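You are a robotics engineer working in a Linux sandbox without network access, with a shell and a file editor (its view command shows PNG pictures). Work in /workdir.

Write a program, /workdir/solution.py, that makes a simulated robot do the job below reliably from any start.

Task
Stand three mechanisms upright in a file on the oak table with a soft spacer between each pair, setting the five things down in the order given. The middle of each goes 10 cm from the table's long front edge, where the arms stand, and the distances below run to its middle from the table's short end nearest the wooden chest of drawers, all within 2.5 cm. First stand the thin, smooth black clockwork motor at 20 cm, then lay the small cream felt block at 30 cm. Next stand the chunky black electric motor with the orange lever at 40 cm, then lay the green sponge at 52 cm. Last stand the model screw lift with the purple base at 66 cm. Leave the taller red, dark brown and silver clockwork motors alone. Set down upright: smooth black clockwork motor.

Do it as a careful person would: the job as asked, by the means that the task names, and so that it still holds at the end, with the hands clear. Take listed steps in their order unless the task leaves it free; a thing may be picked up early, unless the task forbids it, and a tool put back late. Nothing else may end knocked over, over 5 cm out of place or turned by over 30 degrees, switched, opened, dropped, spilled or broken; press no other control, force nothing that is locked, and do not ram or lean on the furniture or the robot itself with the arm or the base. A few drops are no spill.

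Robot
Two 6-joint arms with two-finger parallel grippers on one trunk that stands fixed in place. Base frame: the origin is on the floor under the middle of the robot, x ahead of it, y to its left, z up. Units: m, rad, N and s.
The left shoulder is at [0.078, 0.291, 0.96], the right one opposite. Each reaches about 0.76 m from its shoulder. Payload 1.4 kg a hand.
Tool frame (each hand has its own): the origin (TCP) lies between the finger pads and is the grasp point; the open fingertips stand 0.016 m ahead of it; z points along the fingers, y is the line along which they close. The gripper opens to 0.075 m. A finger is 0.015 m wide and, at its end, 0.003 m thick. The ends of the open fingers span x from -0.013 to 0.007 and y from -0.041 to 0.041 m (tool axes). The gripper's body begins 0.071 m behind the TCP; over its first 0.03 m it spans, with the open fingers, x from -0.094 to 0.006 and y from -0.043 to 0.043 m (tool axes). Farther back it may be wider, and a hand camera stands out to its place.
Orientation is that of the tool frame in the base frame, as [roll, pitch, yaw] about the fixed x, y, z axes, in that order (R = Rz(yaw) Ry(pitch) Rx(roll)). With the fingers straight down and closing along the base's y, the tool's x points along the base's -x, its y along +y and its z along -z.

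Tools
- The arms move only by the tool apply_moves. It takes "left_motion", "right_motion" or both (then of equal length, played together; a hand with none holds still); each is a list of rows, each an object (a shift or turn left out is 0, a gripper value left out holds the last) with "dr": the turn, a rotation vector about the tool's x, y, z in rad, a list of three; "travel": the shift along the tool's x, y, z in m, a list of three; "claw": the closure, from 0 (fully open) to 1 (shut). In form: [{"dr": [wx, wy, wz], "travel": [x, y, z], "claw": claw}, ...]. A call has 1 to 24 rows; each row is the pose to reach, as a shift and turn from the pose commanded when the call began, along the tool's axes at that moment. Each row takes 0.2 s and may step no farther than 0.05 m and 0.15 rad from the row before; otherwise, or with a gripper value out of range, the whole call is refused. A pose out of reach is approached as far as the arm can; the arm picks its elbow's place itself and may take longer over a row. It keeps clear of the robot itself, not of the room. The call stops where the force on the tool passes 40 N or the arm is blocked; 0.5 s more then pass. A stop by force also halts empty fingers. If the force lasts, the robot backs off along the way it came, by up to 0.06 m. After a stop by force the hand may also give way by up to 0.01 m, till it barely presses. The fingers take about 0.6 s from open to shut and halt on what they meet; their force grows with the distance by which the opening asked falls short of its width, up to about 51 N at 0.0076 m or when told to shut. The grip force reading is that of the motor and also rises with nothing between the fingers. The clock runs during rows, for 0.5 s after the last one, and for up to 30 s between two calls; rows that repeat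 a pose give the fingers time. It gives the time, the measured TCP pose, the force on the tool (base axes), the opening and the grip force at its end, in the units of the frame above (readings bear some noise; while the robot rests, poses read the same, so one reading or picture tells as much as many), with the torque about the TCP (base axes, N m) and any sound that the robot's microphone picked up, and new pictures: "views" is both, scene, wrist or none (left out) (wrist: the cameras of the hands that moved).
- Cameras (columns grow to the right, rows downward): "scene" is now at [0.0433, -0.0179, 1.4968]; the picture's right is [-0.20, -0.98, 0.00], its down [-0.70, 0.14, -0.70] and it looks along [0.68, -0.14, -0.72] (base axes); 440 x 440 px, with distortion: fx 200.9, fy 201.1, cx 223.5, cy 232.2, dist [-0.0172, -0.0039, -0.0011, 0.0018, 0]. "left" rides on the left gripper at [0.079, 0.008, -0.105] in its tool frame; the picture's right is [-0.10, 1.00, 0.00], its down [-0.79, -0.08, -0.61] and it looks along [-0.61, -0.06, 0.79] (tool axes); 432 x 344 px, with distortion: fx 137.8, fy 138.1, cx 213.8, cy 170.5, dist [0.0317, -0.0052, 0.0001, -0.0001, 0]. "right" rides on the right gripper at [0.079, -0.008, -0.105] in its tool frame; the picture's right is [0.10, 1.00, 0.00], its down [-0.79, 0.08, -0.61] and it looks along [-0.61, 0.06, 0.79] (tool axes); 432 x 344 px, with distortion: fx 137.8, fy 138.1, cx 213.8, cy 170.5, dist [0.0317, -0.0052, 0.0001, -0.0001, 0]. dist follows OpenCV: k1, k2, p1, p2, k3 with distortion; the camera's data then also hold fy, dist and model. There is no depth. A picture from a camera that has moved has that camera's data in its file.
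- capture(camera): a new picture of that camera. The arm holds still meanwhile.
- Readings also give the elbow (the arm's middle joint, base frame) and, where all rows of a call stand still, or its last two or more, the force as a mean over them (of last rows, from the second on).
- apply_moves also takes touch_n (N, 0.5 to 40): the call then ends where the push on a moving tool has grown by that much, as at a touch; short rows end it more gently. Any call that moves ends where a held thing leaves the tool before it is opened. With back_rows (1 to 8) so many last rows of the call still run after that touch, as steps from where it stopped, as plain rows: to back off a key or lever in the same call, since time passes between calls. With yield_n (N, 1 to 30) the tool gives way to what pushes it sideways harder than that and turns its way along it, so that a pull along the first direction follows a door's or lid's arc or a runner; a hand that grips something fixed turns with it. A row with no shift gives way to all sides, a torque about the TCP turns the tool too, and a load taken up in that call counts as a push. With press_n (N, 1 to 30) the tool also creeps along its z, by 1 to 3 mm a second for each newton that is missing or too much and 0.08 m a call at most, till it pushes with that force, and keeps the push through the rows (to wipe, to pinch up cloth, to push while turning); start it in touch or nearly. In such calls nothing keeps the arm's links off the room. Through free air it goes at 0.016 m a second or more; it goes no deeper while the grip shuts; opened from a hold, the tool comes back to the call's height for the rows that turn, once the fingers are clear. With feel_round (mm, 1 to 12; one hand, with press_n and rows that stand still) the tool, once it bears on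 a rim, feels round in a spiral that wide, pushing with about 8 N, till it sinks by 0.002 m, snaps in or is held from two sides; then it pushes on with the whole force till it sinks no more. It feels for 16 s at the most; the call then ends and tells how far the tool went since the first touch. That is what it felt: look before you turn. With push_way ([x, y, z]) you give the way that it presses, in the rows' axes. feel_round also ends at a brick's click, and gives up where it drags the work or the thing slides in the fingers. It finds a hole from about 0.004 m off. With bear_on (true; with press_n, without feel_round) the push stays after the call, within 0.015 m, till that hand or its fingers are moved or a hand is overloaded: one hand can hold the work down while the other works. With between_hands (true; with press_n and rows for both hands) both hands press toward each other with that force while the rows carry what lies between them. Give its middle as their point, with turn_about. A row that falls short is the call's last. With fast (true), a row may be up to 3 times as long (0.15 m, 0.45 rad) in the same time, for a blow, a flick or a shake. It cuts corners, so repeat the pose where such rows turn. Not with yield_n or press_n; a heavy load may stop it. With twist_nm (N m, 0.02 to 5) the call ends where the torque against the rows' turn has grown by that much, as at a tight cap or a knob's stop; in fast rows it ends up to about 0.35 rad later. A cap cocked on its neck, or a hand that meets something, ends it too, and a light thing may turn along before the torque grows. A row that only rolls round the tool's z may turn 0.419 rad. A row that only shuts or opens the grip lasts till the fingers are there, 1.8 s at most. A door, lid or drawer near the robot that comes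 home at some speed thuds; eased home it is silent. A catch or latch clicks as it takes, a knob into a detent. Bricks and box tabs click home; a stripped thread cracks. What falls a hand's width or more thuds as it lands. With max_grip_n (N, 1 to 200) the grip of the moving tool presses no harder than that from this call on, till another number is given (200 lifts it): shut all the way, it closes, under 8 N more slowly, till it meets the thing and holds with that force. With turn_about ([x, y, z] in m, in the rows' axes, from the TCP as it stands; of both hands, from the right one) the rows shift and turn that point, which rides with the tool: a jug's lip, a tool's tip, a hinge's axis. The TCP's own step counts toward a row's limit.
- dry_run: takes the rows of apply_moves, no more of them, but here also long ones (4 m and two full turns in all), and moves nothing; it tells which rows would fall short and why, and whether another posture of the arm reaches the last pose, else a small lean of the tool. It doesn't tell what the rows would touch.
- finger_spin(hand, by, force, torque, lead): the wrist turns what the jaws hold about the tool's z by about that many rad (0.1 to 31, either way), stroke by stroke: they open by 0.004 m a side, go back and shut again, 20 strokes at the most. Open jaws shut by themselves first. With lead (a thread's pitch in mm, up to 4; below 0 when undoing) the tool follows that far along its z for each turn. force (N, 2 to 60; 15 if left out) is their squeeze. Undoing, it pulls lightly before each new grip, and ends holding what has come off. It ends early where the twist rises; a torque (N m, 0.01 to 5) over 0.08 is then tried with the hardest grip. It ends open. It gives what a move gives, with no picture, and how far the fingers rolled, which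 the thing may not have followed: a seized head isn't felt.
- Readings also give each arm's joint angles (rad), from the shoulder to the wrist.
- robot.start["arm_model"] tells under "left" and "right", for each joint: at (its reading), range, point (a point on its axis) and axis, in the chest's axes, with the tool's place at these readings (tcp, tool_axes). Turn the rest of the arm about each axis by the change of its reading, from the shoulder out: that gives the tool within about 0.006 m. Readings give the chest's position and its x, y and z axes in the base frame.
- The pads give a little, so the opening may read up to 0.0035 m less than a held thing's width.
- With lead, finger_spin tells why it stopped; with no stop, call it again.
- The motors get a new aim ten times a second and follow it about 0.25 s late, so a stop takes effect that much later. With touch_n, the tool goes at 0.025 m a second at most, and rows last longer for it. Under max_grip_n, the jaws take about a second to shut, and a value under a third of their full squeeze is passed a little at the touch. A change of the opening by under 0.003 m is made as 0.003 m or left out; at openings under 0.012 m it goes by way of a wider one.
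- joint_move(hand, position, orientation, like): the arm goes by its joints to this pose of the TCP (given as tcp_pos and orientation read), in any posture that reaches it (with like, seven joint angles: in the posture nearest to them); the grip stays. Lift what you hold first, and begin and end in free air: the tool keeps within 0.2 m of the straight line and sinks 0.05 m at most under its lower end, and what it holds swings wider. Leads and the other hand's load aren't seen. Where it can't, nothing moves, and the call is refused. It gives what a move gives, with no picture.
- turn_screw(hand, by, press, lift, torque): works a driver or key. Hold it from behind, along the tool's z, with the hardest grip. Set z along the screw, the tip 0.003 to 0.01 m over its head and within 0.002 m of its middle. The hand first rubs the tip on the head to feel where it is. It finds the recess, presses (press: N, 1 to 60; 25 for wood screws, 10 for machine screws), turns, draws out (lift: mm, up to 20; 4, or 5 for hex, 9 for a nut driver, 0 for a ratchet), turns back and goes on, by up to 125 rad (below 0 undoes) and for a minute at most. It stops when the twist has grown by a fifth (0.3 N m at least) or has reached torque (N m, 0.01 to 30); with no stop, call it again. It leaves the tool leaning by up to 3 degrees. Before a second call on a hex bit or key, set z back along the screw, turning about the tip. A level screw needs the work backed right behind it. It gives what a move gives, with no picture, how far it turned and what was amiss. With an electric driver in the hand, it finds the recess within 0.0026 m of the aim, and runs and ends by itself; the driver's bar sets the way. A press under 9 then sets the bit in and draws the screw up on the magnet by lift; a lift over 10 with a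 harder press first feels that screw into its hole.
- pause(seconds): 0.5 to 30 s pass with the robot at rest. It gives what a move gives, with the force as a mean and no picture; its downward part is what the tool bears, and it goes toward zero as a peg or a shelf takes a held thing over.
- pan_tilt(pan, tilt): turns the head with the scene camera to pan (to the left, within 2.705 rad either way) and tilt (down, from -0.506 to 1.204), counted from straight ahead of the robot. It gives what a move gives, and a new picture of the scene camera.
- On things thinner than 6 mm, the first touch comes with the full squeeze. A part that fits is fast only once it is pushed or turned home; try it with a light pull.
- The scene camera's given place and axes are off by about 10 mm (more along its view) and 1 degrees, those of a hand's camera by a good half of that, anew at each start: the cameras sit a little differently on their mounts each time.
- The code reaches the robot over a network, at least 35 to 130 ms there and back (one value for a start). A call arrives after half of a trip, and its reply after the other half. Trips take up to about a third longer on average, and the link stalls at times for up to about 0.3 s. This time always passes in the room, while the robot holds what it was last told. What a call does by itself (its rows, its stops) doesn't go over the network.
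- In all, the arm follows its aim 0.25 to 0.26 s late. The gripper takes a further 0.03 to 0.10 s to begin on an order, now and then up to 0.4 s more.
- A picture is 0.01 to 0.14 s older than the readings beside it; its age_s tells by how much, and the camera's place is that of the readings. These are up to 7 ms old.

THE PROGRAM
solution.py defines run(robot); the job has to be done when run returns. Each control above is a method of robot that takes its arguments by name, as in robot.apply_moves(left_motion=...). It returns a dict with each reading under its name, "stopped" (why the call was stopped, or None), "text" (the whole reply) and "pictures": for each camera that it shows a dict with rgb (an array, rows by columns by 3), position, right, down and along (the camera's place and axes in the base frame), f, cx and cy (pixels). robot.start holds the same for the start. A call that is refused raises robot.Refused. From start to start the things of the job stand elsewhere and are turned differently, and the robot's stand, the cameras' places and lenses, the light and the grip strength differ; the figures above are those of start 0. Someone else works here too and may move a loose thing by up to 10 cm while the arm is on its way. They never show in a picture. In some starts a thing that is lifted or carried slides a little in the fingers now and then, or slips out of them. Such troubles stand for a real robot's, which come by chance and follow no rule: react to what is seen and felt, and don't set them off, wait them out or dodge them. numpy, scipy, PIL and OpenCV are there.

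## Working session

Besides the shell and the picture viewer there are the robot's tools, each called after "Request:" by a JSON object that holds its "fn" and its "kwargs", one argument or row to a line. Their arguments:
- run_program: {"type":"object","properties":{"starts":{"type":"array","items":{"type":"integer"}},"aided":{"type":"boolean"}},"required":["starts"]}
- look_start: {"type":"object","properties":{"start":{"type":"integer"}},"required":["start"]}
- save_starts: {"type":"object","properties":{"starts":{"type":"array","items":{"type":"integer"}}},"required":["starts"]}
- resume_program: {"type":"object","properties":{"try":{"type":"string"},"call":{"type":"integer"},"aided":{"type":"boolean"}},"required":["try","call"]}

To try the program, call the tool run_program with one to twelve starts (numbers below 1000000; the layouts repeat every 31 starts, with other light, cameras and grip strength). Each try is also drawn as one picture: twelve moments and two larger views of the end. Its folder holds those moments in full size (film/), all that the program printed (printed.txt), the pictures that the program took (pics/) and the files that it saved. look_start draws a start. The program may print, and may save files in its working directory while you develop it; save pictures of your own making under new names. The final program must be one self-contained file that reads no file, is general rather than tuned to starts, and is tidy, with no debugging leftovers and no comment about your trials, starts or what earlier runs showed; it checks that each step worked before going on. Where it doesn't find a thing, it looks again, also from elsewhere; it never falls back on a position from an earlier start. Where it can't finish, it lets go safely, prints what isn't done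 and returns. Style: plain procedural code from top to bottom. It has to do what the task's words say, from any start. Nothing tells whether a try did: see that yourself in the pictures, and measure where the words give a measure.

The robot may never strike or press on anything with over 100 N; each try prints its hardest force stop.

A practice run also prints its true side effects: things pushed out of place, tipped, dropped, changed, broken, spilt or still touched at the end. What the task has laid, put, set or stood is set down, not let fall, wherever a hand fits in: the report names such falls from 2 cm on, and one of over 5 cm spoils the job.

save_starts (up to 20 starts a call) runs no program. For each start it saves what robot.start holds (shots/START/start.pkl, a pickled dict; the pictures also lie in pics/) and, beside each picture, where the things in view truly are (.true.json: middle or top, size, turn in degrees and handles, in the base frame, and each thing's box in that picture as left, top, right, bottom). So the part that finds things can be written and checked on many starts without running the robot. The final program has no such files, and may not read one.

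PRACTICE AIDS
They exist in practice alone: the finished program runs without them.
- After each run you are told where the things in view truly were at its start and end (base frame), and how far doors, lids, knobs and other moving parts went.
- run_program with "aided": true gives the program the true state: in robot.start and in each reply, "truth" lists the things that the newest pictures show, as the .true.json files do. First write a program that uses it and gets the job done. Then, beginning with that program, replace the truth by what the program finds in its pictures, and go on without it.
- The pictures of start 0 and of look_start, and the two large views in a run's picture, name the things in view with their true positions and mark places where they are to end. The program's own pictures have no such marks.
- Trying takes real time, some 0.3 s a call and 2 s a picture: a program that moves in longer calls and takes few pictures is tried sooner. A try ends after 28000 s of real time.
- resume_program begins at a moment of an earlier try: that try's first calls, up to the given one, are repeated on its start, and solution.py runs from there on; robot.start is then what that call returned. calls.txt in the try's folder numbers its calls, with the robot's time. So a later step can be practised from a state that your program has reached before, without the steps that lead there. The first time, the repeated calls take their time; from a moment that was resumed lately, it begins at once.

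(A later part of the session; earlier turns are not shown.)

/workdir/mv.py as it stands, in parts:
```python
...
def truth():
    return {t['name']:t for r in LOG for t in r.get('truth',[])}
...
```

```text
  31.8 go           left pos [0.4093 0.1167 0.9632] err [-1.7  1.7 -6.8] rot [ 0.4  0.9 -0.4] F [-0.5, 2.3, -3.2] w 0.0749 g 0.1 
  34.0 go           left pos [0.5378 0.2939 0.9959] err [-5.2 -1.1 -4.1] rot [0.  0.7 0.4] F [-4.5, -0.4, -1.3] w 0.0749 g 0.1 
  35.6 lift         left pos [0.5871 0.2931 0.888 ] err [-5.9 -1.9 -3. ] rot [-0.1  0.6  0.3] F [-8.4, -1.3, 1.1] w 0.0749 g 0.1 
  37.1 go           left pos [0.5627 0.2933 0.9903] err [-0.3 -1.7 -9.7] rot [0.  0.8 0.4] F [-0.5, -0.1, -1.8] w 0.0749 g 0.1

start 14: the program ran to its end; ended at 36 s after 23 calls; force stops 0; side effects: none; picture: runs/005_start14/film.png
truly, at the start (base frame, m): smooth black clockwork motor middle [0.505, -0.098, 0.798], turned 0.0 degrees; table front top [0.46, 0.65, 0.76], turned -90.0 degrees; hard felt polishing block middle [0.573, 0.093, 0.771], turned -174.0 degrees; electric motor middle [0.539, 0.185, 0.792], turned 0.0 degrees; sponge middle [0.675, 0.008, 0.776]; model screw lift middle [0.717, 0.323, 0.831], turned -90.0 degrees; electric motor shaft middle [0.511, 0.172, 0.792], turned to 0.0 degrees (shut 0.0, open 360.0); smooth black clockwork motor drive shaft middle [0.524, -0.098, 0.83], turned to 0.0 degrees (shut 0.0, open 360.0)
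truly, at the end (base frame, m): smooth black clockwork motor middle [0.505, -0.098, 0.798], turned 0.0 degrees; hard felt polishing block middle [0.573, 0.093, 0.771], turned -174.0 degrees; electric motor middle [0.539, 0.185, 0.792], turned 0.0 degrees; sponge middle [0.675, 0.008, 0.776]; model screw lift middle [0.717, 0.323, 0.831], turned -90.0 degrees; lift screw crank middle [0.754, 0.309, 0.878], turned to -0.0 degrees (shut 0.0, open 2160.0); lift platform middle [0.73, 0.323, 0.781], slid to -0.0 (shut 0.0, open 0.049); steel winding key middle [0.901, 0.368, 0.764], turned -70.0 degrees; brass winding key middle [0.91, 0.31, 0.764], turned -102.0 degrees; red lead plug middle [0.875, 0.115, 0.767], turned -90.0 degrees; black lead plug middle [0.825, 0.06, 0.767], turned -90.0 degrees; push-on pulley middle [0.98, 0.235, 0.763], turned -90.0 degrees; push-on pulley middle [1.02, 0.275, 0.763], turned -90.0 degrees
truly, parts that move: electric motor shaft turns from 0 (shut) to 360 (open) degrees: 0 at the start, 0 to 0 on the way, 0 at the end; smooth black clockwork motor drive shaft turns from 0 (shut) to 360 (open) degrees: 0 at the start, 0 to 0 on the way, 0 at the end; kitchen scale tare button slides from 0 (shut) to 2 (open) mm: -0 at the start, -0 to -0 on the way, -0 at the end; electric motor reversing lever turns from 0 (shut) to 28 (open) degrees: 0 at the start, 0 to 0 on the way, 0 at the end; lift screw crank turns from 0 (shut) to 2160 (open) degrees: -0 at the start, -0 to -0 on the way, -0 at the end; lift platform slides from 0 (shut) to 49 (open) mm: -0 at the start, -0 to -0 on the way, -0 at the end; speed knob turns from 0 (shut) to 270 (open) degrees: 0 at the start, 0 to 0 on the way, 0 at the end; outer terminal nut turns from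 0 (shut) to 360 (open) degrees: -0 at the start, -0 to -0 on the way, -0 at the end
.075 g 0.0 
   3.0 jm           right pos [ 0.1495 -0.6005  1.0007] err [-0.5 -0.5  0.7] rot [-0.5  0.  -0.2] F [1.2, -2.2, 1.1] w 0.075 g 0.0 
   9.1 jm           right pos [ 0.3609 -0.1997  0.9995] err [ 0.9  0.3 -0.5] rot [ 0.   0.4 -0. ] F [2.3, 0.4, 0.6] w 0.075 g 0.0 
  10.7 go           right pos [ 0.4653 -0.0972  0.9705] err [0.3 0.8 0.5] rot [ 0.4 -0.4  0.2] F [-4.8, -4.2, -2.8] w 0.075 g 0.0 
  12.2 clock        right pos [ 0.4654 -0.0971  0.8865] err [0.4 0.9 8.5] rot [ 0.5 -0.5  0.1] F [-0.4, -0.2, 2.0] w 0.075 g 0.0 
  13.7 go           right pos [ 0.4365 -0.0987  0.9613] err [ 1.5 -0.7 -8.7] rot [-0.3  0.7  0.2] F [3.4, 1.0, -1.9] w 0.075 g 0.1 
  15.6 go           right pos [ 0.5881 -0.0048  0.9781] err [-16.9 -12.8   8.1] rot [ 1.   0.7 -0.1] F [-1.0, -1.2, 0.3] w 0.075 g 0.1 
  17.0 sponge       right pos [ 0.5827 -0.0054  0.8781] err [-22.3 -13.4  -7.9] rot [-0.2  2.4 -0.1] F [7.6, 3.9, 0.7] w 0.075 g 0.0 
  18.2 go           right pos [ 0.5545 -0.0029  0.9591] err [-20.5 -10.9 -10.9] rot [-0.5  2.5  0.2] F [1.0, 0.0, -2.3] w 0.075 g 0.0 
  20.2 jm           right pos [ 0.1506 -0.6036  0.9981] err [ 0.6 -3.6 -1.9] rot [-0.6  0.3 -0.1] F [3.6, -7.3, 3.0] w 0.075 g 0.0 
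  22.0 jm           left pos [0.3614 0.1983 1.0007] err [ 1.4 -1.7  0.7] rot [ 0.1  0.1 -0.3] F [1.2, -0.6, 1.0] w 0.075 g 0.0 
  24.0 go           left pos [0.5206 0.094  0.9704] err [-2.4  1.   0.4] rot [-0.2 -0.1 -0. ] F [-8.6, 4.9, -3.4] w 0.075 g 0.0 
  25.4 felt         left pos [0.5242 0.0926 0.8862] err [ 1.2 -0.4  5.2] rot [-0.3 -0.4  0.2] F [0.2, -0.5, 1.2] w 0.075 g 0.0 
  26.8 go           left pos [0.4935 0.0939 0.9599] err [  0.5   0.9 -10.1] rot [ 0.4  1.  -0.1] F [-2.9, 1.8, -3.9] w 0.075 g 0.0 
  28.2 go           left pos [0.5024 0.1838 0.9662] err [ 3.4 -1.2 -3.8] rot [-0.  -0.1  0.1] F [1.8, -0.2, 0.7] w 0.075 g 0.1 
  29.8 motor        left pos [0.5016 0.1833 0.8784] err [ 2.6 -1.7  6.4] rot [-0.1 -0.6  0. ] F [0.2, -0.4, 0.8] w 0.075 g 0.1 
  31.1 go           left pos [0.4692 0.1886 0.9625] err [ 0.2  3.6 -7.5] rot [ 0.1  0.6 -0.2] F [-4.2, 1.3, -3.0] w 0.075 g 0.0 
  33.4 go           left pos [0.6222 0.3206 1.0005] err [-4.8 -2.4  0.5] rot [-0.1  0.5  0.2] F [-10.7, -0.4, -3.4] w 0.075 g 0.1 
  35.0 lift         left pos [0.6724 0.3222 0.8909] err [-4.6 -0.8 -0.1] rot [-0.1  0.7  0. ] F [-7.7, -0.6, -0.8] w 0.075 g 0.0 
  36.4 go           left pos [0.6501 0.3221 0.9895] err [  3.1  -0.9 -10.5] rot [-0.1  0.8  0.1] F [-5.1, 0.4, -3.2] w 0.075 g 0.1

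start 22: the program ran to its end; ended at 38 s after 23 calls; force stops 0; side effects: none; picture: runs/005_start22/film.png
truly, at the start (base frame, m): smooth black clockwork motor middle [0.572, -0.186, 0.798], turned 0.0 degrees; table front top [0.51, 0.6, 0.76], turned -90.0 degrees; hard felt polishing block middle [0.623, -0.066, 0.771], turned 46.0 degrees; electric motor middle [0.581, 0.064, 0.792], turned 0.0 degrees; sponge middle [0.687, -0.148, 0.776]; model screw lift middle [0.582, 0.31, 0.831], turned -90.0 degrees; electric motor shaft middle [0.553, 0.051, 0.792], turned to 0.0 degrees (shut 0.0, open 360.0); lift screw crank middle [0.619, 0.296, 0.878], turned to -0.0 degrees (shut 0.0, open 2160.0); lift platform middle [0.595, 0.31, 0.781], slid to -0.0 (shut 0.0, open 0.049)
truly, at the end (base frame, m): smooth black clockwork motor middle [0.572, -0.186, 0.798], turned 0.0 degrees; table front top [0.51, 0.6, 0.76], turned -90.0 degrees; hard felt polishing block middle [0.623, -0.066, 0.771], turned 46.0 degrees; electric motor middle [0.581, 0.064, 0.792], turned 0.0 degrees; sponge middle [0.687, -0.148, 0.776]; model screw lift middle [0.582, 0.31, 0.831], turned -90.0 degrees; lift screw crank middle [0.619, 0.296, 0.878], turned to -0.0 degrees (shut 0.0, open 2160.0); lift platform middle [0.595, 0.31, 0.781], slid to -0.0 (shut 0.0, open 0.049); electric motor shaft middle [0.553, 0.051, 0.792], turned to 0.0 degrees (shut 0.0, open 360.0)
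truly, parts that move: electric motor shaft turns from 0 (shut) to 360 (open) degrees: 0 at the start, 0 to 0 on the way, 0 at the end; lift screw crank turns from 0 (shut) to 2160 (open) degrees: -0 at the start, -0 to -0 on the way, -0 at the end; lift platform slides from 0 (shut) to 49 (open) mm: -0 at the start, -0 to -0 on the way, -0 at the end; smooth black clockwork motor drive shaft turns from 0 (shut) to 360 (open) degrees: 0 at the start, 0 to 0 on the way, 0 at the end; kitchen scale tare button slides from 0 (shut) to 2 (open) mm: -0 at the start, -0 to -0 on the way, -0 at the end; electric motor reversing lever turns from 0 (shut) to 28 (open) degrees: 0 at the start, 0 to 0 on the way, 0 at the end; outer terminal nut turns from 0 (shut) to 360 (open) degrees: -0 at the start, -0 to -0 on the way, -0 at the end
right pos [ 0.1501 -0.6003  1.0005] err [ 0.1 -0.3  0.5] rot [-0.7  0.1 -0.1] F [-0.8, 1.9, -1.7] w 0.0749 g 0.2 
   9.2 jm           right pos [ 0.3609 -0.1994  0.9998] err [ 0.9  0.6 -0.2] rot [0.2 0.5 0.3] F [4.0, 1.2, 2.3] w 0.0749 g 0.1 
  11.0 go           right pos [ 0.5314 -0.1865  0.9749] err [-0.6 -0.5  4.9] rot [ 0.  -0.5 -0.2] F [-9.0, -3.1, -3.9] w 0.0749 g 0.0 
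  12.6 clock        right pos [ 0.5337 -0.1852  0.8864] err [1.7 0.8 8.4] rot [ 0.1 -0.6 -0.2] F [1.3, 0.0, 2.2] w 0.0749 g 0.0 
  14.1 go           right pos [ 0.5015 -0.1858  0.9622] err [-0.5  0.2 -7.8] rot [-0.2  0.9  0.3] F [-0.6, -1.0, -1.9] w 0.0749 g 0.1 
  15.8 go           right pos [ 0.6147 -0.1493  0.974 ] err [-2.3 -1.3  4. ] rot [ 0.8  0.1 -0.1] F [-11.3, -4.9, -3.7] w 0.0749 g 0.0 
  17.2 sponge       right pos [ 0.6194 -0.1475  0.8951] err [2.4 0.5 9.1] rot [ 0.6 -0.6 -0.3] F [1.7, -0.9, 2.1] w 0.0749 g 0.1 
  18.4 go           right pos [ 0.5873 -0.1483  0.9594] err [  0.3  -0.3 -10.6] rot [-0.3  0.9  0.1] F [0.7, -0.3, -2.1] w 0.0749 g 0.0 
  20.2 jm           right pos [ 0.1503 -0.6023  0.9974] err [ 0.3 -2.3 -2.6] rot [-0.2  0.5 -0.1] F [2.1, -3.9, 2.2] w 0.0749 g 0.1 
  22.0 jm           left pos [0.3606 0.1995 0.9996] err [ 0.6 -0.5 -0.4] rot [ 0.2  0.4 -0.2] F [5.3, -1.3, 2.6] w 0.0749 g 0.2 
  24.9 go           left pos [ 0.5421 -0.0234  0.9775] err [-30.9  42.6   7.5] rot [-0.2 -0.2 -0.2] F [-7.0, 5.8, -0.6] w 0.0749 g 0.1 
  26.3 felt         left pos [ 0.5414 -0.0255  0.8782] err [-31.6  40.5  -2.8] rot [ 0.6  0.9 -0.2] F [7.4, -6.3, 1.3] w 0.0749 g 0.1 
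  27.7 go           left pos [ 0.5131 -0.0244  0.9629] err [-29.9  41.6  -7.1] rot [ 0.6  0.9 -0.2] F [5.6, -4.1, 0.1] w 0.0749 g 0.0 
  29.3 go           left pos [0.5099 0.1043 0.9699] err [-31.1  40.3  -0.1] rot [0.4 0.4 0.2] F [6.5, -4.0, 2.0] w 0.0749 g 0.1 
  30.9 motor        left pos [0.5131 0.1025 0.8815] err [-27.9  38.5   9.5] rot [-0.2 -0.9  0.3] F [0.6, -0.9, 2.1] w 0.0749 g 0.1 
  32.4 go           left pos [0.4802 0.104  0.9645] err [-30.8  40.   -5.5] rot [ 0.3  0.8 -0.3] F [-0.2, 1.1, -2.4] w 0.0749 g 0.1 
  34.9 go           left pos [0.4602 0.3508 1.0027] err [-31.8  40.8   2.7] rot [0.1 0.5 0.3] F [3.5, 0.0, 1.9] w 0.0749 g 0.0 
  36.5 lift         left pos [0.5111 0.3499 0.8992] err [-30.9  39.9   8.2] rot [ 0.2 -0.7 -0.3] F [0.5, 0.8, 2.3] w 0.0749 g 0.1 
  37.9 go           left pos [0.4802 0.3496 0.9949] err [-31.8  39.6  -5.1] rot [-0.1  0.5  0. ] F [-1.2, -1.3, -3.9] w 0.0749 g 0.1

start 28: the program ran to its end; ended at 36 s after 23 calls; force stops 0; side effects: none; picture: runs/005_start28/film.png
truly, at the start (base frame, m): smooth black clockwork motor middle [0.591, -0.177, 0.798], turned 0.0 degrees; table front top [0.51, 0.6, 0.76], turned -90.0 degrees; hard felt polishing block middle [0.517, 0.043, 0.771], turned 32.0 degrees; electric motor middle [0.586, 0.135, 0.792], turned 0.0 degrees; sponge middle [0.723, -0.149, 0.776]; model screw lift middle [0.668, 0.406, 0.831], turned -90.0 degrees
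truly, at the end (base frame, m): smooth black clockwork motor middle [0.591, -0.177, 0.798], turned 0.0 degrees; table front top [0.51, 0.6, 0.76], turned -90.0 degrees; hard felt polishing block middle [0.517, 0.043, 0.771], turned 32.0 degrees; electric motor middle [0.586, 0.135, 0.792], turned 0.0 degrees; sponge middle [0.723, -0.149, 0.776]; model screw lift middle [0.624, 0.376, 0.831], turned -88.0 degrees; lift screw crank middle [0.662, 0.363, 0.878], turned to -0.0 degrees (shut 0.0, open 2160.0); lift platform middle [0.637, 0.376, 0.781], slid to -0.0 (shut 0.0, open 0.049); nickel motor reversing lever middle [0.849, 0.67, 0.856], turned to -0.0 degrees (shut 0.0, open 24.0); nickel motor brake lever middle [0.826, 0.679, 0.808], turned to -0.0 degrees (shut 0.0, open 20.0); steel winding key middle [0.951, 0.318, 0.764], turned -70.0 degrees; nickel clockwork motor middle [0.886, 0.658, 0.807], turned -22.0 degrees; brass winding key middle [0.96, 0.26, 0.764], turned -102.0 degrees
truly, parts that move: smooth black clockwork motor drive shaft turns from 0 (shut) to 360 (open) degrees: 0 at the start, 0 to 0 on the way, 0 at the end; kitchen scale tare button slides from 0 (shut) to 2 (open) mm: -0 at the start, -0 to -0 on the way, -0 at the end; electric motor shaft turns from 0 (shut) to 360 (open) degrees: 0 at the start, 0 to 0 on the way, 0 at the end; electric motor reversing lever turns from 0 (shut) to 28 (open) degrees: 0 at the start, 0 to 0 on the way, 0 at the end; speed knob turns from 0 (shut) to 270 (open) degrees: 0 at the start, 0 to 0 on the way, 0 at the end; smooth black motor brake lever turns from 0 (shut) to -22 (open) degrees: 0 at the start, 0 to 0 on the way, 0 at the end; lift screw crank turns from 0 (shut) to 2160 (open)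 degrees: -0 at the start, -0 to -0 on the way, -0 at the end; lift platform slides from 0 (shut) to 49 (open) mm: -0 at the start, -0 to -0 on the way, -0 at the end
1 
   2.9 jm           right pos [ 0.1501 -0.5994  1.0003] err [0.1 0.6 0.3] rot [-0.6 -0.   0.1] F [-0.1, 0.1, -0.5] w 0.0751 g 0.0 
   8.9 jm           right pos [ 0.3611 -0.2001  0.9994] err [ 1.1 -0.1 -0.6] rot [0.1 0.4 0.1] F [4.9, 1.0, 3.8] w 0.0751 g 0.0 
  11.0 go           right pos [ 0.5514 -0.1772  0.9734] err [ 0.4 -0.2  3.4] rot [ 0.  -0.4 -0.2] F [-11.4, -2.2, -3.8] w 0.0751 g 0.0 
  12.6 clock        right pos [ 0.5524 -0.1758  0.886 ] err [1.4 1.2 8. ] rot [ 0.1 -0.6 -0. ] F [0.0, 0.1, 2.1] w 0.0751 g 0.0 
  13.9 go           right pos [ 0.5202 -0.1779  0.9596] err [ -0.8  -0.9 -10.4] rot [-0.1  0.9  0. ] F [3.7, -0.1, -0.7] w 0.0751 g 0.1 
  15.5 go           right pos [ 0.651  -0.1488  0.9791] err [-2.   0.2  9.1] rot [ 0.5 -0.6  0. ] F [3.9, 1.3, 2.8] w 0.0751 g 0.0 
  16.8 sponge       right pos [ 0.6552 -0.1482  0.8987] err [ 2.2  0.8 12.7] rot [ 0.5 -1.   0. ] F [0.7, -0.5, 2.8] w 0.0751 g 0.0 
  18.0 go           right pos [ 0.6236 -0.1501  0.9604] err [ 0.6 -1.1 -9.6] rot [-0.3  0.8  0.2] F [-6.3, -3.1, -4.3] w 0.0751 g 0.1 
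  19.7 jm           right pos [ 0.1508 -0.6033  0.9979] err [ 0.8 -3.3 -2.1] rot [-0.2  0.1 -0.2] F [2.7, -5.4, 2.6] w 0.0751 g 0.0 
  21.4 jm           left pos [0.3602 0.2    0.9992] err [ 0.2  0.  -0.8] rot [ 0.1  0.4 -0.1] F [1.7, -0.8, 0.8] w 0.0751 g 0.1 
  23.4 go           left pos [0.4669 0.0437 0.9705] err [-0.1  0.7  0.5] rot [-0.6 -0.3 -0.3] F [-5.1, 6.2, -3.1] w 0.0751 g 0.1 
  24.7 felt         left pos [0.4676 0.0419 0.8886] err [ 0.6 -1.1  7.6] rot [-0.6 -0.3 -0.3] F [-0.5, 0.0, 0.7] w 0.0751 g 0.0 
  26.1 go           left pos [0.4375 0.0454 0.9596] err [  0.5   2.4 -10.4] rot [ 0.3  0.8 -0.4] F [0.5, 0.5, -2.3] w 0.0751 g 0.0 
  27.6 go           left pos [0.5457 0.1349 0.9726] err [-0.3 -0.1  2.6] rot [-0.  -0.8  0.5] F [-7.3, 3.2, -2.6] w 0.0751 g 0.0 
  29.3 motor        left pos [0.5482 0.133  0.8784] err [ 2.2 -2.   6.4] rot [-0.1 -0.5  0.3] F [0.3, 0.2, 2.5] w 0.0751 g 0.1 
  30.6 go           left pos [0.5147 0.1354 0.9598] err [ -1.3   0.4 -10.2] rot [ 0.3  1.1 -0.3] F [-2.6, 2.3, -3.7] w 0.0751 g 0.0 
  33.3 go           left pos [0.5749 0.4047 1.0025] err [-3.1 -1.3  2.5] rot [-0.1  0.1  0.4] F [-7.1, -2.0, -1.7] w 0.0751 g 0.0 
  34.8 lift         left pos [0.6247 0.4082 0.8937] err [-3.3  2.2  2.7] rot [-0.1  0.1 -0.2] F [-3.6, 0.2, 1.2] w 0.0751 g 0.1 
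  36.2 go           left pos [0.5957 0.404  0.9917] err [-2.3 -2.  -8.3] rot [-0.2  0.6  0. ] F [-0.4, -0.5, -4.1] w 0.0751 g 0.0
```

```bash
cd /workdir
cat > dv.py <<'E'
import pickle,glob,numpy as np,cv2
from scipy.spatial.transform import Rotation as Rot
NAMES=dict(clock='smooth black clockwork motor',felt='hard felt polishing block',motor='electric motor',sponge='sponge',lift='model screw lift')
def load(run): return pickle.load(open(f'runs/{run}/log.pkl','rb'))
def tr(L): return {t['name']:t for r in L for t in r.get('truth',[])}
def corner(L):
    t=tr(L)['table front']['top']; return np.array([t[0]-.13,t[1]-1.0])
S5=[0,1,2,3,4,5,9,10,13,14,22,28]
def M(g,n,f=1,path='v/a.png'):
    g=[x if x.ndim==3 else np.dstack([x]*3) for x in g]
    while len(g)%n: g.append(np.zeros_like(g[0]))
    im=np.vstack([np.hstack(g[i:i+n]) for i in range(0,len(g),n)])
    if f!=1: im=cv2.resize(im,None,fx=f,fy=f,interpolation=cv2.INTER_CUBIC)
    cv2.imwrite(path,im[:,:,::-1])
def proj(p,P):
    R=np.array([p['right'],p['down'],p['along']]); c=(P-p['position'])@R.T
    z=np.maximum(c[...,2],1e-3); x=c[...,0]/z; y=c[...,1]/z; k1,k2,p1,p2,k3=p['dist']; r=x*x+y*y
    g=1+k1*r+k2*r*r
    return np.stack([p['f']*(x*g+2*p1*x*y+p2*(r+2*x*x))+p['cx'],p['fy']*(y*g+p1*(r+2*y*y)+2*p2*x*y)+p['cy']],-1)
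E
python3 - <<'E'
from dv import *
g=[]
for s in (0,4,13,28):
    L=load(f'005_start{s}'); p=[r for r in L if r['tag']=='scene'][2]['pictures']['scene']; c=corner(L)
    X,Y=np.meshgrid(np.arange(1.15,-.25,-.002),np.arange(.8,-.7,-.002),indexing='ij')
    uv=proj(p,np.dstack([X,Y,X*0+.76])).astype('f4')
    o=cv2.remap(p['rgb'],uv[...,0],uv[...,1],cv2.INTER_CUBIC)
    cv2.drawMarker(o,(int((.8-c[1])/.002),int((1.15-c[0])/.002)),(255,0,255),cv2.MARKER_CROSS,30)
    g.append(o); print(p['position'],p['right'],p['along'],p['f'],p['fy'],p['cx'],p['cy'],p['dist'])
M(g,2)
E
```

```text
[0.0318 0.     1.48  ] [ 0.001 -1.     0.   ] [ 5.399e-01  5.000e-04 -8.417e-01] 200.9 201.1 223.5 232.2 [-0.0172 -0.0039 -0.0011  0.0018  0.    ]
[3.1900e-02 1.0000e-04 1.4802e+00] [ 0.0017 -1.      0.    ] [ 0.5412  0.0009 -0.8409] 200.1 200.3 223.5 232.2 [-0.0172 -0.0039 -0.0011  0.0018  0.    ]
[ 0.0318 -0.      1.4801] [-7.e-04 -1.e+00  0.e+00] [ 5.405e-01 -4.000e-04 -8.413e-01] 229.1 229.4 223.5 232.2 [-0.0172 -0.0039 -0.0011  0.0018  0.    ]
[3.1800e-02 1.0000e-04 1.4801e+00] [ 0.0014 -1.      0.    ] [ 5.405e-01  7.000e-04 -8.414e-01] 208.3 208.5 223.5 232.2 [-0.0172 -0.0039 -0.0011  0.0018  0.    ]
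```

View /workdir/v/a.png

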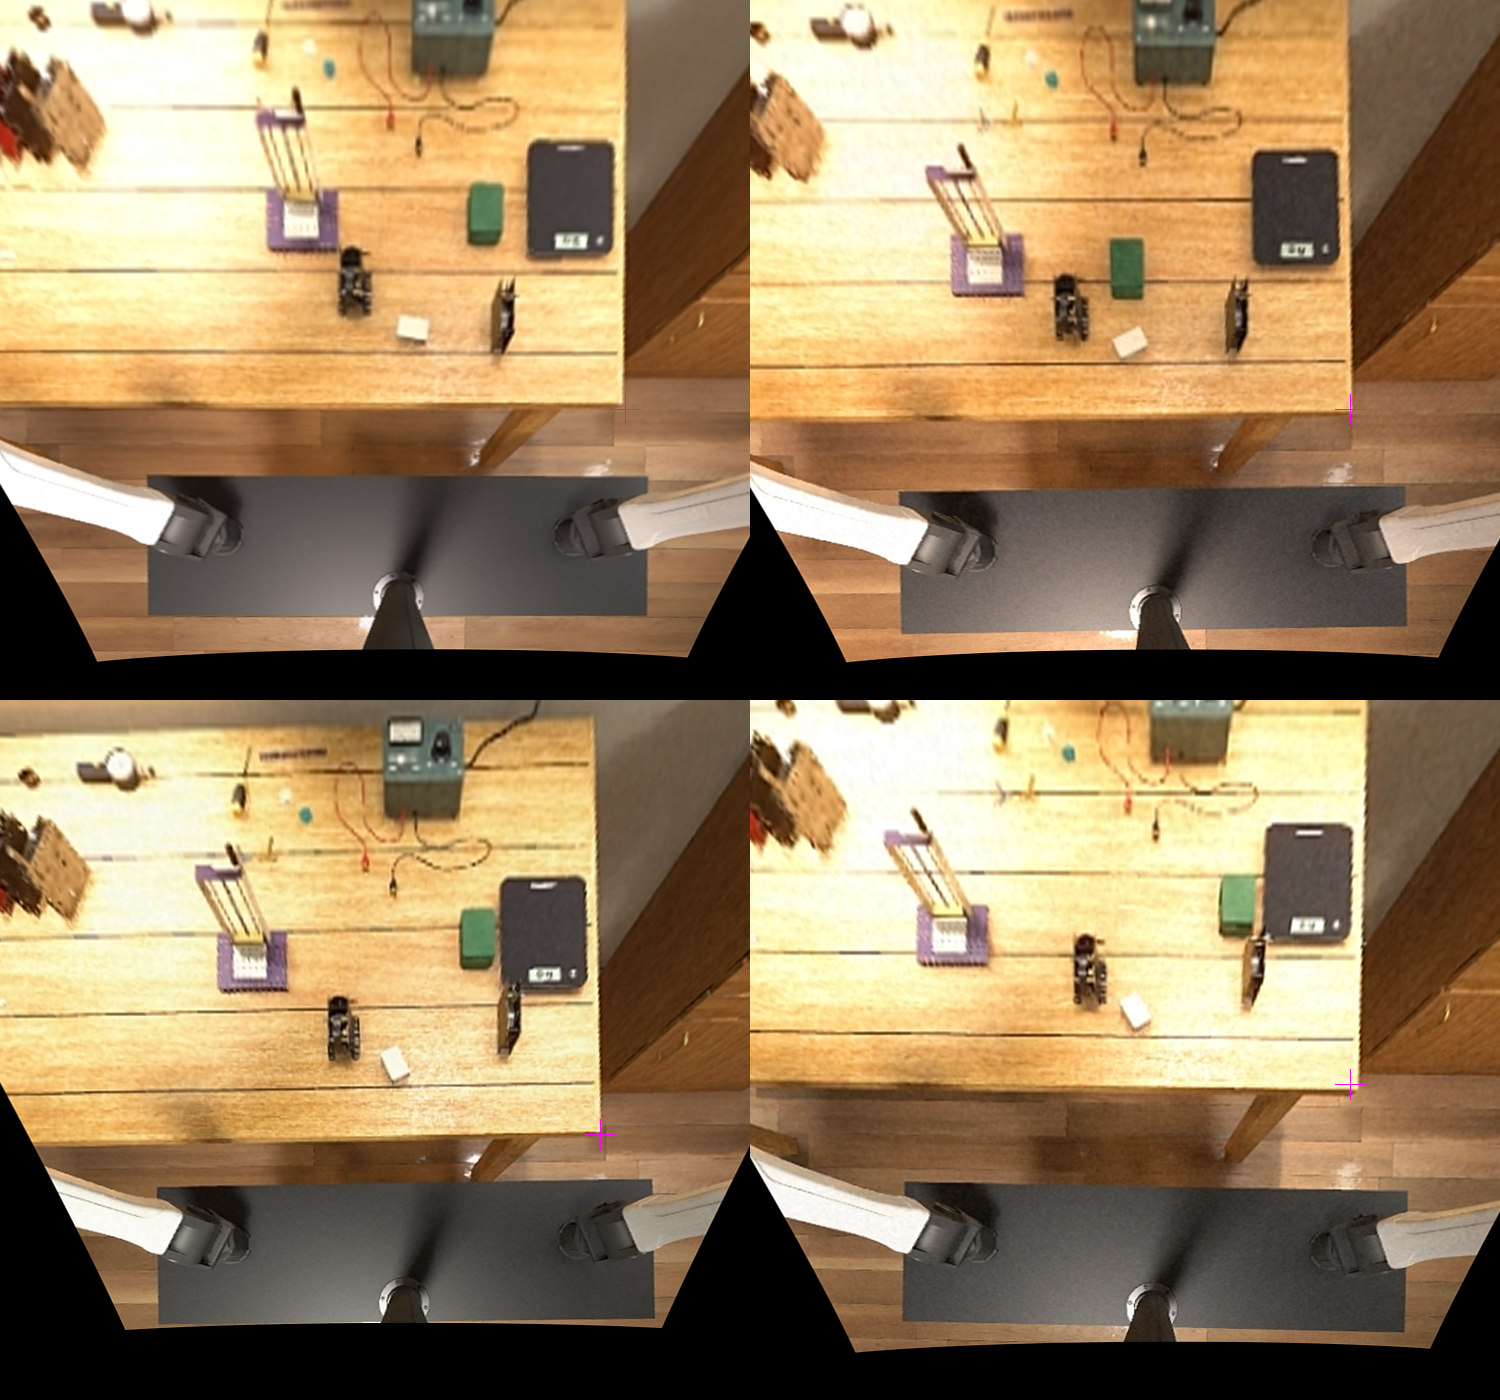

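```bash
cd /workdir; python3 - <<'E'
from dv import *
g=[]
for s in (0,4,13,28):
    L=load(f'005_start{s}'); c=corner(L)
    for r in L:
        if r['tag'] in NAMES:
            h='right' if r['tag'] in('clock','sponge') else 'left'
            p=r['pictures'][h]; im=p['rgb'].copy()
            for k in (0,.105,.265,.425,.585,.745):
                uv=proj(p,np.array([[c[0]+k,y,.76] for y in np.arange(c[1],1,.02)]))
                ok=(np.array([[c[0]+k,y,.76] for y in np.arange(c[1],1,.02)])-p['position'])@p['along']>0.03
                for u in uv[ok]: 
                    if abs(u).max()<500: cv2.circle(im,tuple(int(x) for x in u),0,(0,0,255),-1)
            g.append(im[:250,36:396][::-1,::-1])
            if r['tag'] in('lift',): print(s,[t['centre'] for t in r['truth'] if t['name']==NAMES['lift']],p['f'],p['cx'],p['cy'])
M(g,5,1.1)
E
```

```text
0 [[0.711, 0.098, 0.831]] 137.8 213.8 170.5
4 [[0.698, 0.262, 0.831]] 137.8 213.8 170.5
13 [[0.633, 0.295, 0.831]] 137.8 213.8 170.5
28 [[0.624, 0.376, 0.831]] 137.8 213.8 170.5
```

View /workdir/v/a.png

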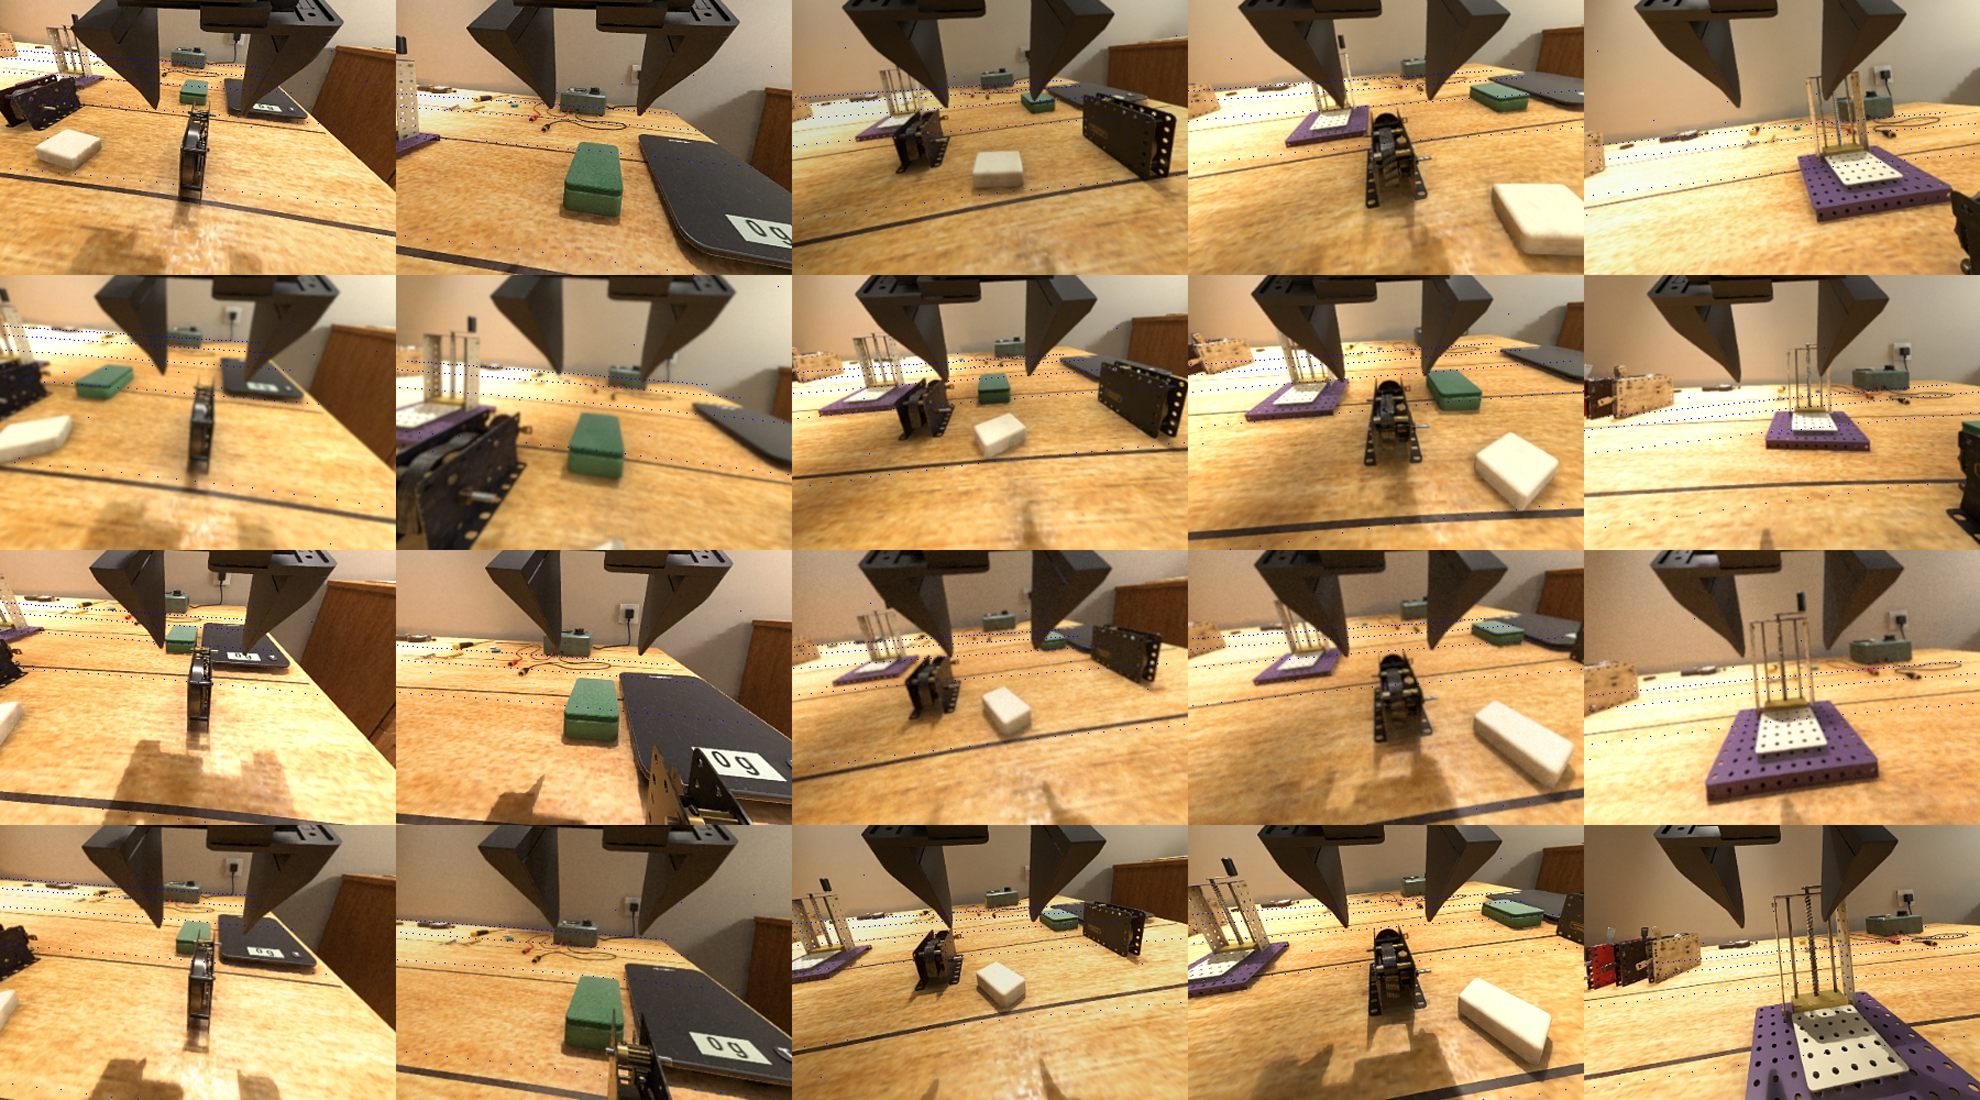

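```bash
cd /workdir; mkdir -p parts; cat > parts/a_cam.py <<'E'
# ---------------------------------------------------------------- cameras

def camera_of(picture):
    """A picture of the robot's reply, with its axes as the rows of R."""
    rgb = np.asarray(picture["rgb"], np.float32)
    return dict(rgb=rgb, grey=rgb.mean(axis=2), p=np.array(picture["position"], float),
                R=Rot.from_matrix([picture["right"], picture["down"], picture["along"]]).as_matrix(),
                f=np.array([picture["f"], picture.get("fy", picture["f"])]),
                c=np.array([picture["cx"], picture["cy"]]), dist=picture.get("dist", np.zeros(5)))


def project(cam, points):
    """Pixels of points; those behind the camera or far off its axis land outside the picture."""
    v = (points - cam["p"]) @ cam["R"].T
    xy = v[..., :2] / np.maximum(v[..., 2:], 1e-3)
    x, y = xy[..., 0], xy[..., 1]
    k1, k2, p1, p2 = cam["dist"][:4]
    r = np.minimum(x * x + y * y, 4.0)
    gain = 1 + k1 * r + k2 * r * r
    skew = np.clip(np.stack([2 * p1 * x * y + p2 * (r + 2 * x * x),
                             p1 * (r + 2 * y * y) + 2 * p2 * x * y], -1), -0.1, 0.1)
    return np.clip((xy * gain[..., None] + skew) * cam["f"] + cam["c"], -3000, 3000)


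def shifted(cam, change, pivot=None):
    """The camera shifted by change[:3] and turned by change[3:6] about the pivot."""
    pivot = cam["p"] if pivot is None else pivot
    turn = Rot.from_rotvec(change[3:6]).as_matrix()
    return dict(cam, p=pivot + turn @ (cam["p"] - pivot) + change[:3], R=cam["R"] @ turn.T)


def sample(image, pixels, outside=0.0):
    uv = pixels.reshape(-1, 2)
    values = ndimage.map_coordinates(image, [uv[:, 1], uv[:, 0]], order=1, cval=outside)
    return values.reshape(pixels.shape[:-1])


def segment(a, b, side, kind, count):
    """Marks along a straight edge: rows of point, direction, darker side and kind (0 step, 1 dark line)."""
    a, b = np.array(a, float), np.array(b, float)
    points = a + np.linspace(0, 1, count)[:, None] * (b - a)
    return np.c_[points, np.tile(np.r_[(b - a) / np.linalg.norm(b - a), side, kind], (count, 1))]


def find_marks(cam, marks, reach):
    """Searches across each mark for its edge. Returns pixels, normals and whether it showed."""
    uv = project(cam, marks[:, :3])
    along = project(cam, marks[:, :3] + 0.002 * marks[:, 3:6]) - uv
    along /= np.linalg.norm(along, axis=1, keepdims=True) + 1e-9
    normal = np.c_[-along[:, 1], along[:, 0]]
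    aside = project(cam, marks[:, :3] + 0.002 * marks[:, 6:9]) - uv
    normal *= np.where((aside * normal).sum(1) < 0, -1, 1)[:, None]
    steps = np.arange(-reach - 6, reach + 6.1, 0.5)
    grid = (uv[:, None, None] + steps[None, :, None, None] * normal[:, None, None]
            + np.arange(-2, 3)[None, None, :, None] * along[:, None, None])
    profile = sample(cam["grey"], grid, np.nan).mean(axis=2)
    smooth = ndimage.gaussian_filter1d(profile, 1.5, axis=1, truncate=3)
    middle, before, after = smooth[:, 12:-12], smooth[:, 5:-19], smooth[:, 19:-5]
    line = (np.minimum(before, after) + (before + after) / 2) / 2 - middle
    step = smooth[:, 10:-14] - smooth[:, 14:-10]
    response = np.where(marks[:, 9:] > 0, line, step) / (np.maximum(before, after) + 10)
    usable = np.isfinite(response).all(axis=1)
    response = np.nan_to_num(response)
    best = np.clip(response.argmax(axis=1), 1, response.shape[1] - 2)
    low, peak, high = (response[np.arange(len(best)), best + i] for i in (-1, 0, 1))
    offset = steps[12:-12][best] + 0.25 * (high - low) / np.maximum(2 * peak - low - high, 1e-6)
    seen = usable & (peak > 0.06) & (peak >= np.maximum(low, high))
    return uv + offset[:, None] * normal, normal, seen


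def fit_marks(model, spread, guess, reaches):
    """Fits values, spread about zero, so that the marks of model(values) lie on their edges.

    model returns a list of (camera, marks). Returns the values and which marks then agree."""
    values = np.array(guess, float)
    for reach in reaches:
        found = [find_marks(cam, marks, reach) for cam, marks in model(values)]
        pixels, normals, seen = (np.concatenate(part) for part in zip(*found))

        def misses(v):
            uv = np.concatenate([project(cam, marks[:, :3]) for cam, marks in model(v)])
            return ((uv - pixels) * normals).sum(axis=1)

        for _ in range(6):
            miss = misses(values)
            slope = np.array([misses(values + 0.01 * e) - miss for e in np.diag(spread)]).T / 0.01
            weight = seen / (1 + (miss / max(0.6, reach / 4)) ** 2) ** 2
            values -= spread * np.linalg.solve(slope.T @ (slope * weight[:, None]) + np.eye(len(spread)),
                                               slope.T @ (weight * miss) + values / spread)
    return values, seen & (np.abs(misses(values)) < 1.2)
E
cat > hdr.py <<'E'
import cv2
import numpy as np
from scipy import ndimage, optimize
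from scipy.spatial.transform import Rotation as Rot
E
cat > t_ba.py <<'E'
from dv import *
exec(open('hdr.py').read()); exec(open('parts/a_cam.py').read())
def stand(g):
    x0,x1,w,z=g
    return np.vstack([segment([x1,-.3,z],[x1,.3,z],[-1,0,0],0,30),segment([x0,-.38,z],[x0,-.08,z],[1,0,0],0,12),segment([x0,.38,z],[x0,.08,z],[1,0,0],0,12),
       segment([x0+.01,w,z],[x0+.11,w,z],[0,-1,0],0,10),segment([x0+.01,-w,z],[x0+.11,-w,z],[0,1,0],0,10)])
def table(c,k):
    m=[segment([c[0]+d,c[1]+.03,.76],[c[0]+d,c[1]+1.1,.76],[1,0,0],1,50) for d in k[:5]]
    m.append(segment([c[0]+.02,c[1]+k[5],.76],[c[0]+.8,c[1]+k[5],.76],[0,-1,0],0,40))
    m.append(segment([c[0]+k[6],c[1]+.03,.76],[c[0]+k[6],c[1]+1.0,.76],[-1,0,0],0,40))
    m.append(segment([c[0]+k[7],c[1]+.03,.76],[c[0]+k[7],c[1]+1.0,.76],[1,0,0],0,40))
    return np.vstack(m)
D=[]
for s in S5:
    L=load(f'005_start{s}'); D.append((corner(L),[camera_of(r['pictures']['scene']) for r in L if r['tag']=='scene']))
g=np.array([-.07,.16,.405,.893]); k=np.array([.105,.265,.425,.585,.745,0,0,.85])
def cams(cs,v):  # error in camera axes
    return [shifted(c,np.r_[c['R'].T@v[:3],c['R'].T@v[3:6]]) for c in cs]
sp=np.r_[[.01]*3,[.017]*3]
V=[]
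for c,cs in D:
    v,ok=fit_marks(lambda v:[(x,stand(g)) for x in cams(cs,v)],sp,np.zeros(6),(14,6))
    v,ok=fit_marks(lambda v:[(x,np.vstack([stand(g),table(c,k)])) for x in cams(cs,v)],sp,v,(6,3)); V.append(v)
V=np.array(V)
def model(v):
    gg=g+v[:4]; kk=k+v[4:12]; out=[]
    for i,(c,cs) in enumerate(D):
        m=np.vstack([stand(gg),table(c,kk)]); out+=[(x,m) for x in cams(cs,v[12+6*i:18+6*i])]
    return out
v,ok=fit_marks(model,np.r_[[.03]*4,[.01]*8,np.tile(sp,len(D))],np.r_[np.zeros(12),V.ravel()],(4,2))
np.set_printoptions(precision=4,suppress=True,linewidth=150)
print(g+v[:4],k+v[4:12],ok.mean()); V=v[12:].reshape(-1,6); print(np.c_[V[:,:3]*1000,np.degrees(V[:,3:])].round(1)); print(V.mean(0))
ok=ok.reshape(len(D),3,-1); print([round(x.mean(),2) for x in np.split(ok.mean((0,1)),np.cumsum([30,24,20,50,50,50,50,50,40,40]))], ok.mean((0,2)))
E
time python3 t_ba.py
```

```text
[-0.0785  0.1609  0.4283  0.8657] [0.0994 0.2597 0.4204 0.5802 0.7445 0.0005 0.0007 0.8368] 0.7088963963963963
[[  0.9   5.1  -6.   -0.6   0.2  -0.2]
 [ -2.1   1.9  42.9   0.9  -0.3  -0.5]
 [  1.9  -5.4 -13.5   0.8  -1.5   0.1]
 [ -3.6  11.5 -26.5  -0.3  -0.1  -0.2]
 [-12.9  -7.1  10.8  -0.2   0.9   0.4]
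 [ -1.8   5.4   1.9   0.6   0.9  -0.2]
 [  5.6  12.   -4.4  -0.7  -0.3   0.1]
 [  4.5   4.6 -11.6  -0.4  -0.    0.2]
 [  1.8   1.5  -9.8   0.3  -0.1   1. ]
 [  1.8  11.3  -8.9   0.9   0.2   0.7]
 [ -0.6  -7.7   2.4   0.1  -0.6   0. ]
 [  2.2  -6.    5.1  -0.3  -1.1  -0.6]]
[-0.0002  0.0023 -0.0015  0.0015 -0.0027  0.0013]
[np.float64(0.53), np.float64(0.48), np.float64(0.71), np.float64(0.9), np.float64(0.68), np.float64(0.69), np.float64(0.68), np.float64(0.47), np.float64(0.98), np.float64(0.79), np.float64(0.78)] [0.6622 0.7526 0.7119]
real	0m12.488s
user	0m12.157s
sys	0m0.226s
```

```bash
cd /workdir; sed -i '/^V=\[\]/,$d' t_ba.py; cp t_ba.py t_ba0.py; cat >> t_ba.py <<'E'
np.set_printoptions(precision=4,suppress=True,linewidth=150)
g=np.array([-0.0785,0.1609,0.4283,0.8657]); k=np.array([.1,.26,.42,.58,.74,0,0,.84])
def one(c,v): 
    x=shifted(c,np.r_[c['R'].T@v[:3],c['R'].T@v[3:6]]); x['f']=x['f']*(1+v[6]); return x
sp=np.r_[.01,.01,.03,[.017]*3,.03]
ims=[]
for s,(c,cs) in zip(S5,D):
  for j,cam in enumerate(cs):
    v,ok=fit_marks(lambda v:[(one(cam,v),stand(g))],sp,np.zeros(7),(14,6))
    m=np.vstack([stand(g),table(c,k)])
    v,ok=fit_marks(lambda v:[(one(cam,v),m)],sp,v,(6,3,2))
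    if s in (0,1,3,4): print(s,j,(v[:3]*1000).round(1),np.degrees(v[3:6]).round(2),v[6].round(4),ok[:74].mean().round(2),ok[74:].mean().round(2))
    if j==2 and s in (1,3):
        im=cv2.resize(cam['rgb'].astype('u1'),None,fx=2,fy=2,interpolation=cv2.INTER_CUBIC)
        for u,o in zip(project(one(cam,v),m[:,:3]),ok): cv2.circle(im,(int(u[0]*2+1),int(u[1]*2+1)),1,(0,255,0) if o else (255,0,255),-1)
        ims.append(im[250:])
M(ims,2)
E
python3 t_ba.py
```

```text
0 0 [ 1.5  5.1 -3.4] [-0.6   0.22 -0.15] -0.0041 0.55 0.7
0 1 [ 1.8  4.9 -5.1] [-0.58  0.14 -0.16] -0.0017 0.72 0.76
0 2 [-0.1  4.2 -3.5] [-0.64  0.26 -0.18] -0.0038 0.8 0.7
1 0 [-2.8  3.2 42.9] [ 0.96 -0.22 -0.44] 0.003 0.43 0.73
1 1 [-2.1  2.4 43.3] [ 0.89 -0.24 -0.46] -0.0001 0.58 0.78
1 2 [-3.9  1.5 45.1] [ 0.84 -0.14 -0.43] -0.0019 0.55 0.76
3 0 [ -3.1  10.3 -23. ] [-0.39 -0.07 -0.11] -0.0061 0.46 0.73
3 1 [ -3.3  10.1 -23.7] [-0.35 -0.1  -0.09] -0.004 0.64 0.75
3 2 [ -3.7  10.5 -22.4] [-0.37 -0.1  -0.15] -0.007 0.7 0.69
4 0 [-10.4  -5.5   9.3] [-0.14  0.79  0.46] 0.0043 0.51 0.72
4 1 [-10.5  -7.   11.2] [-0.22  0.8   0.41] -0.0011 0.73 0.76
4 2 [-12.   -7.2  12.7] [-0.25  0.84  0.39] -0.0035 0.84 0.69
```

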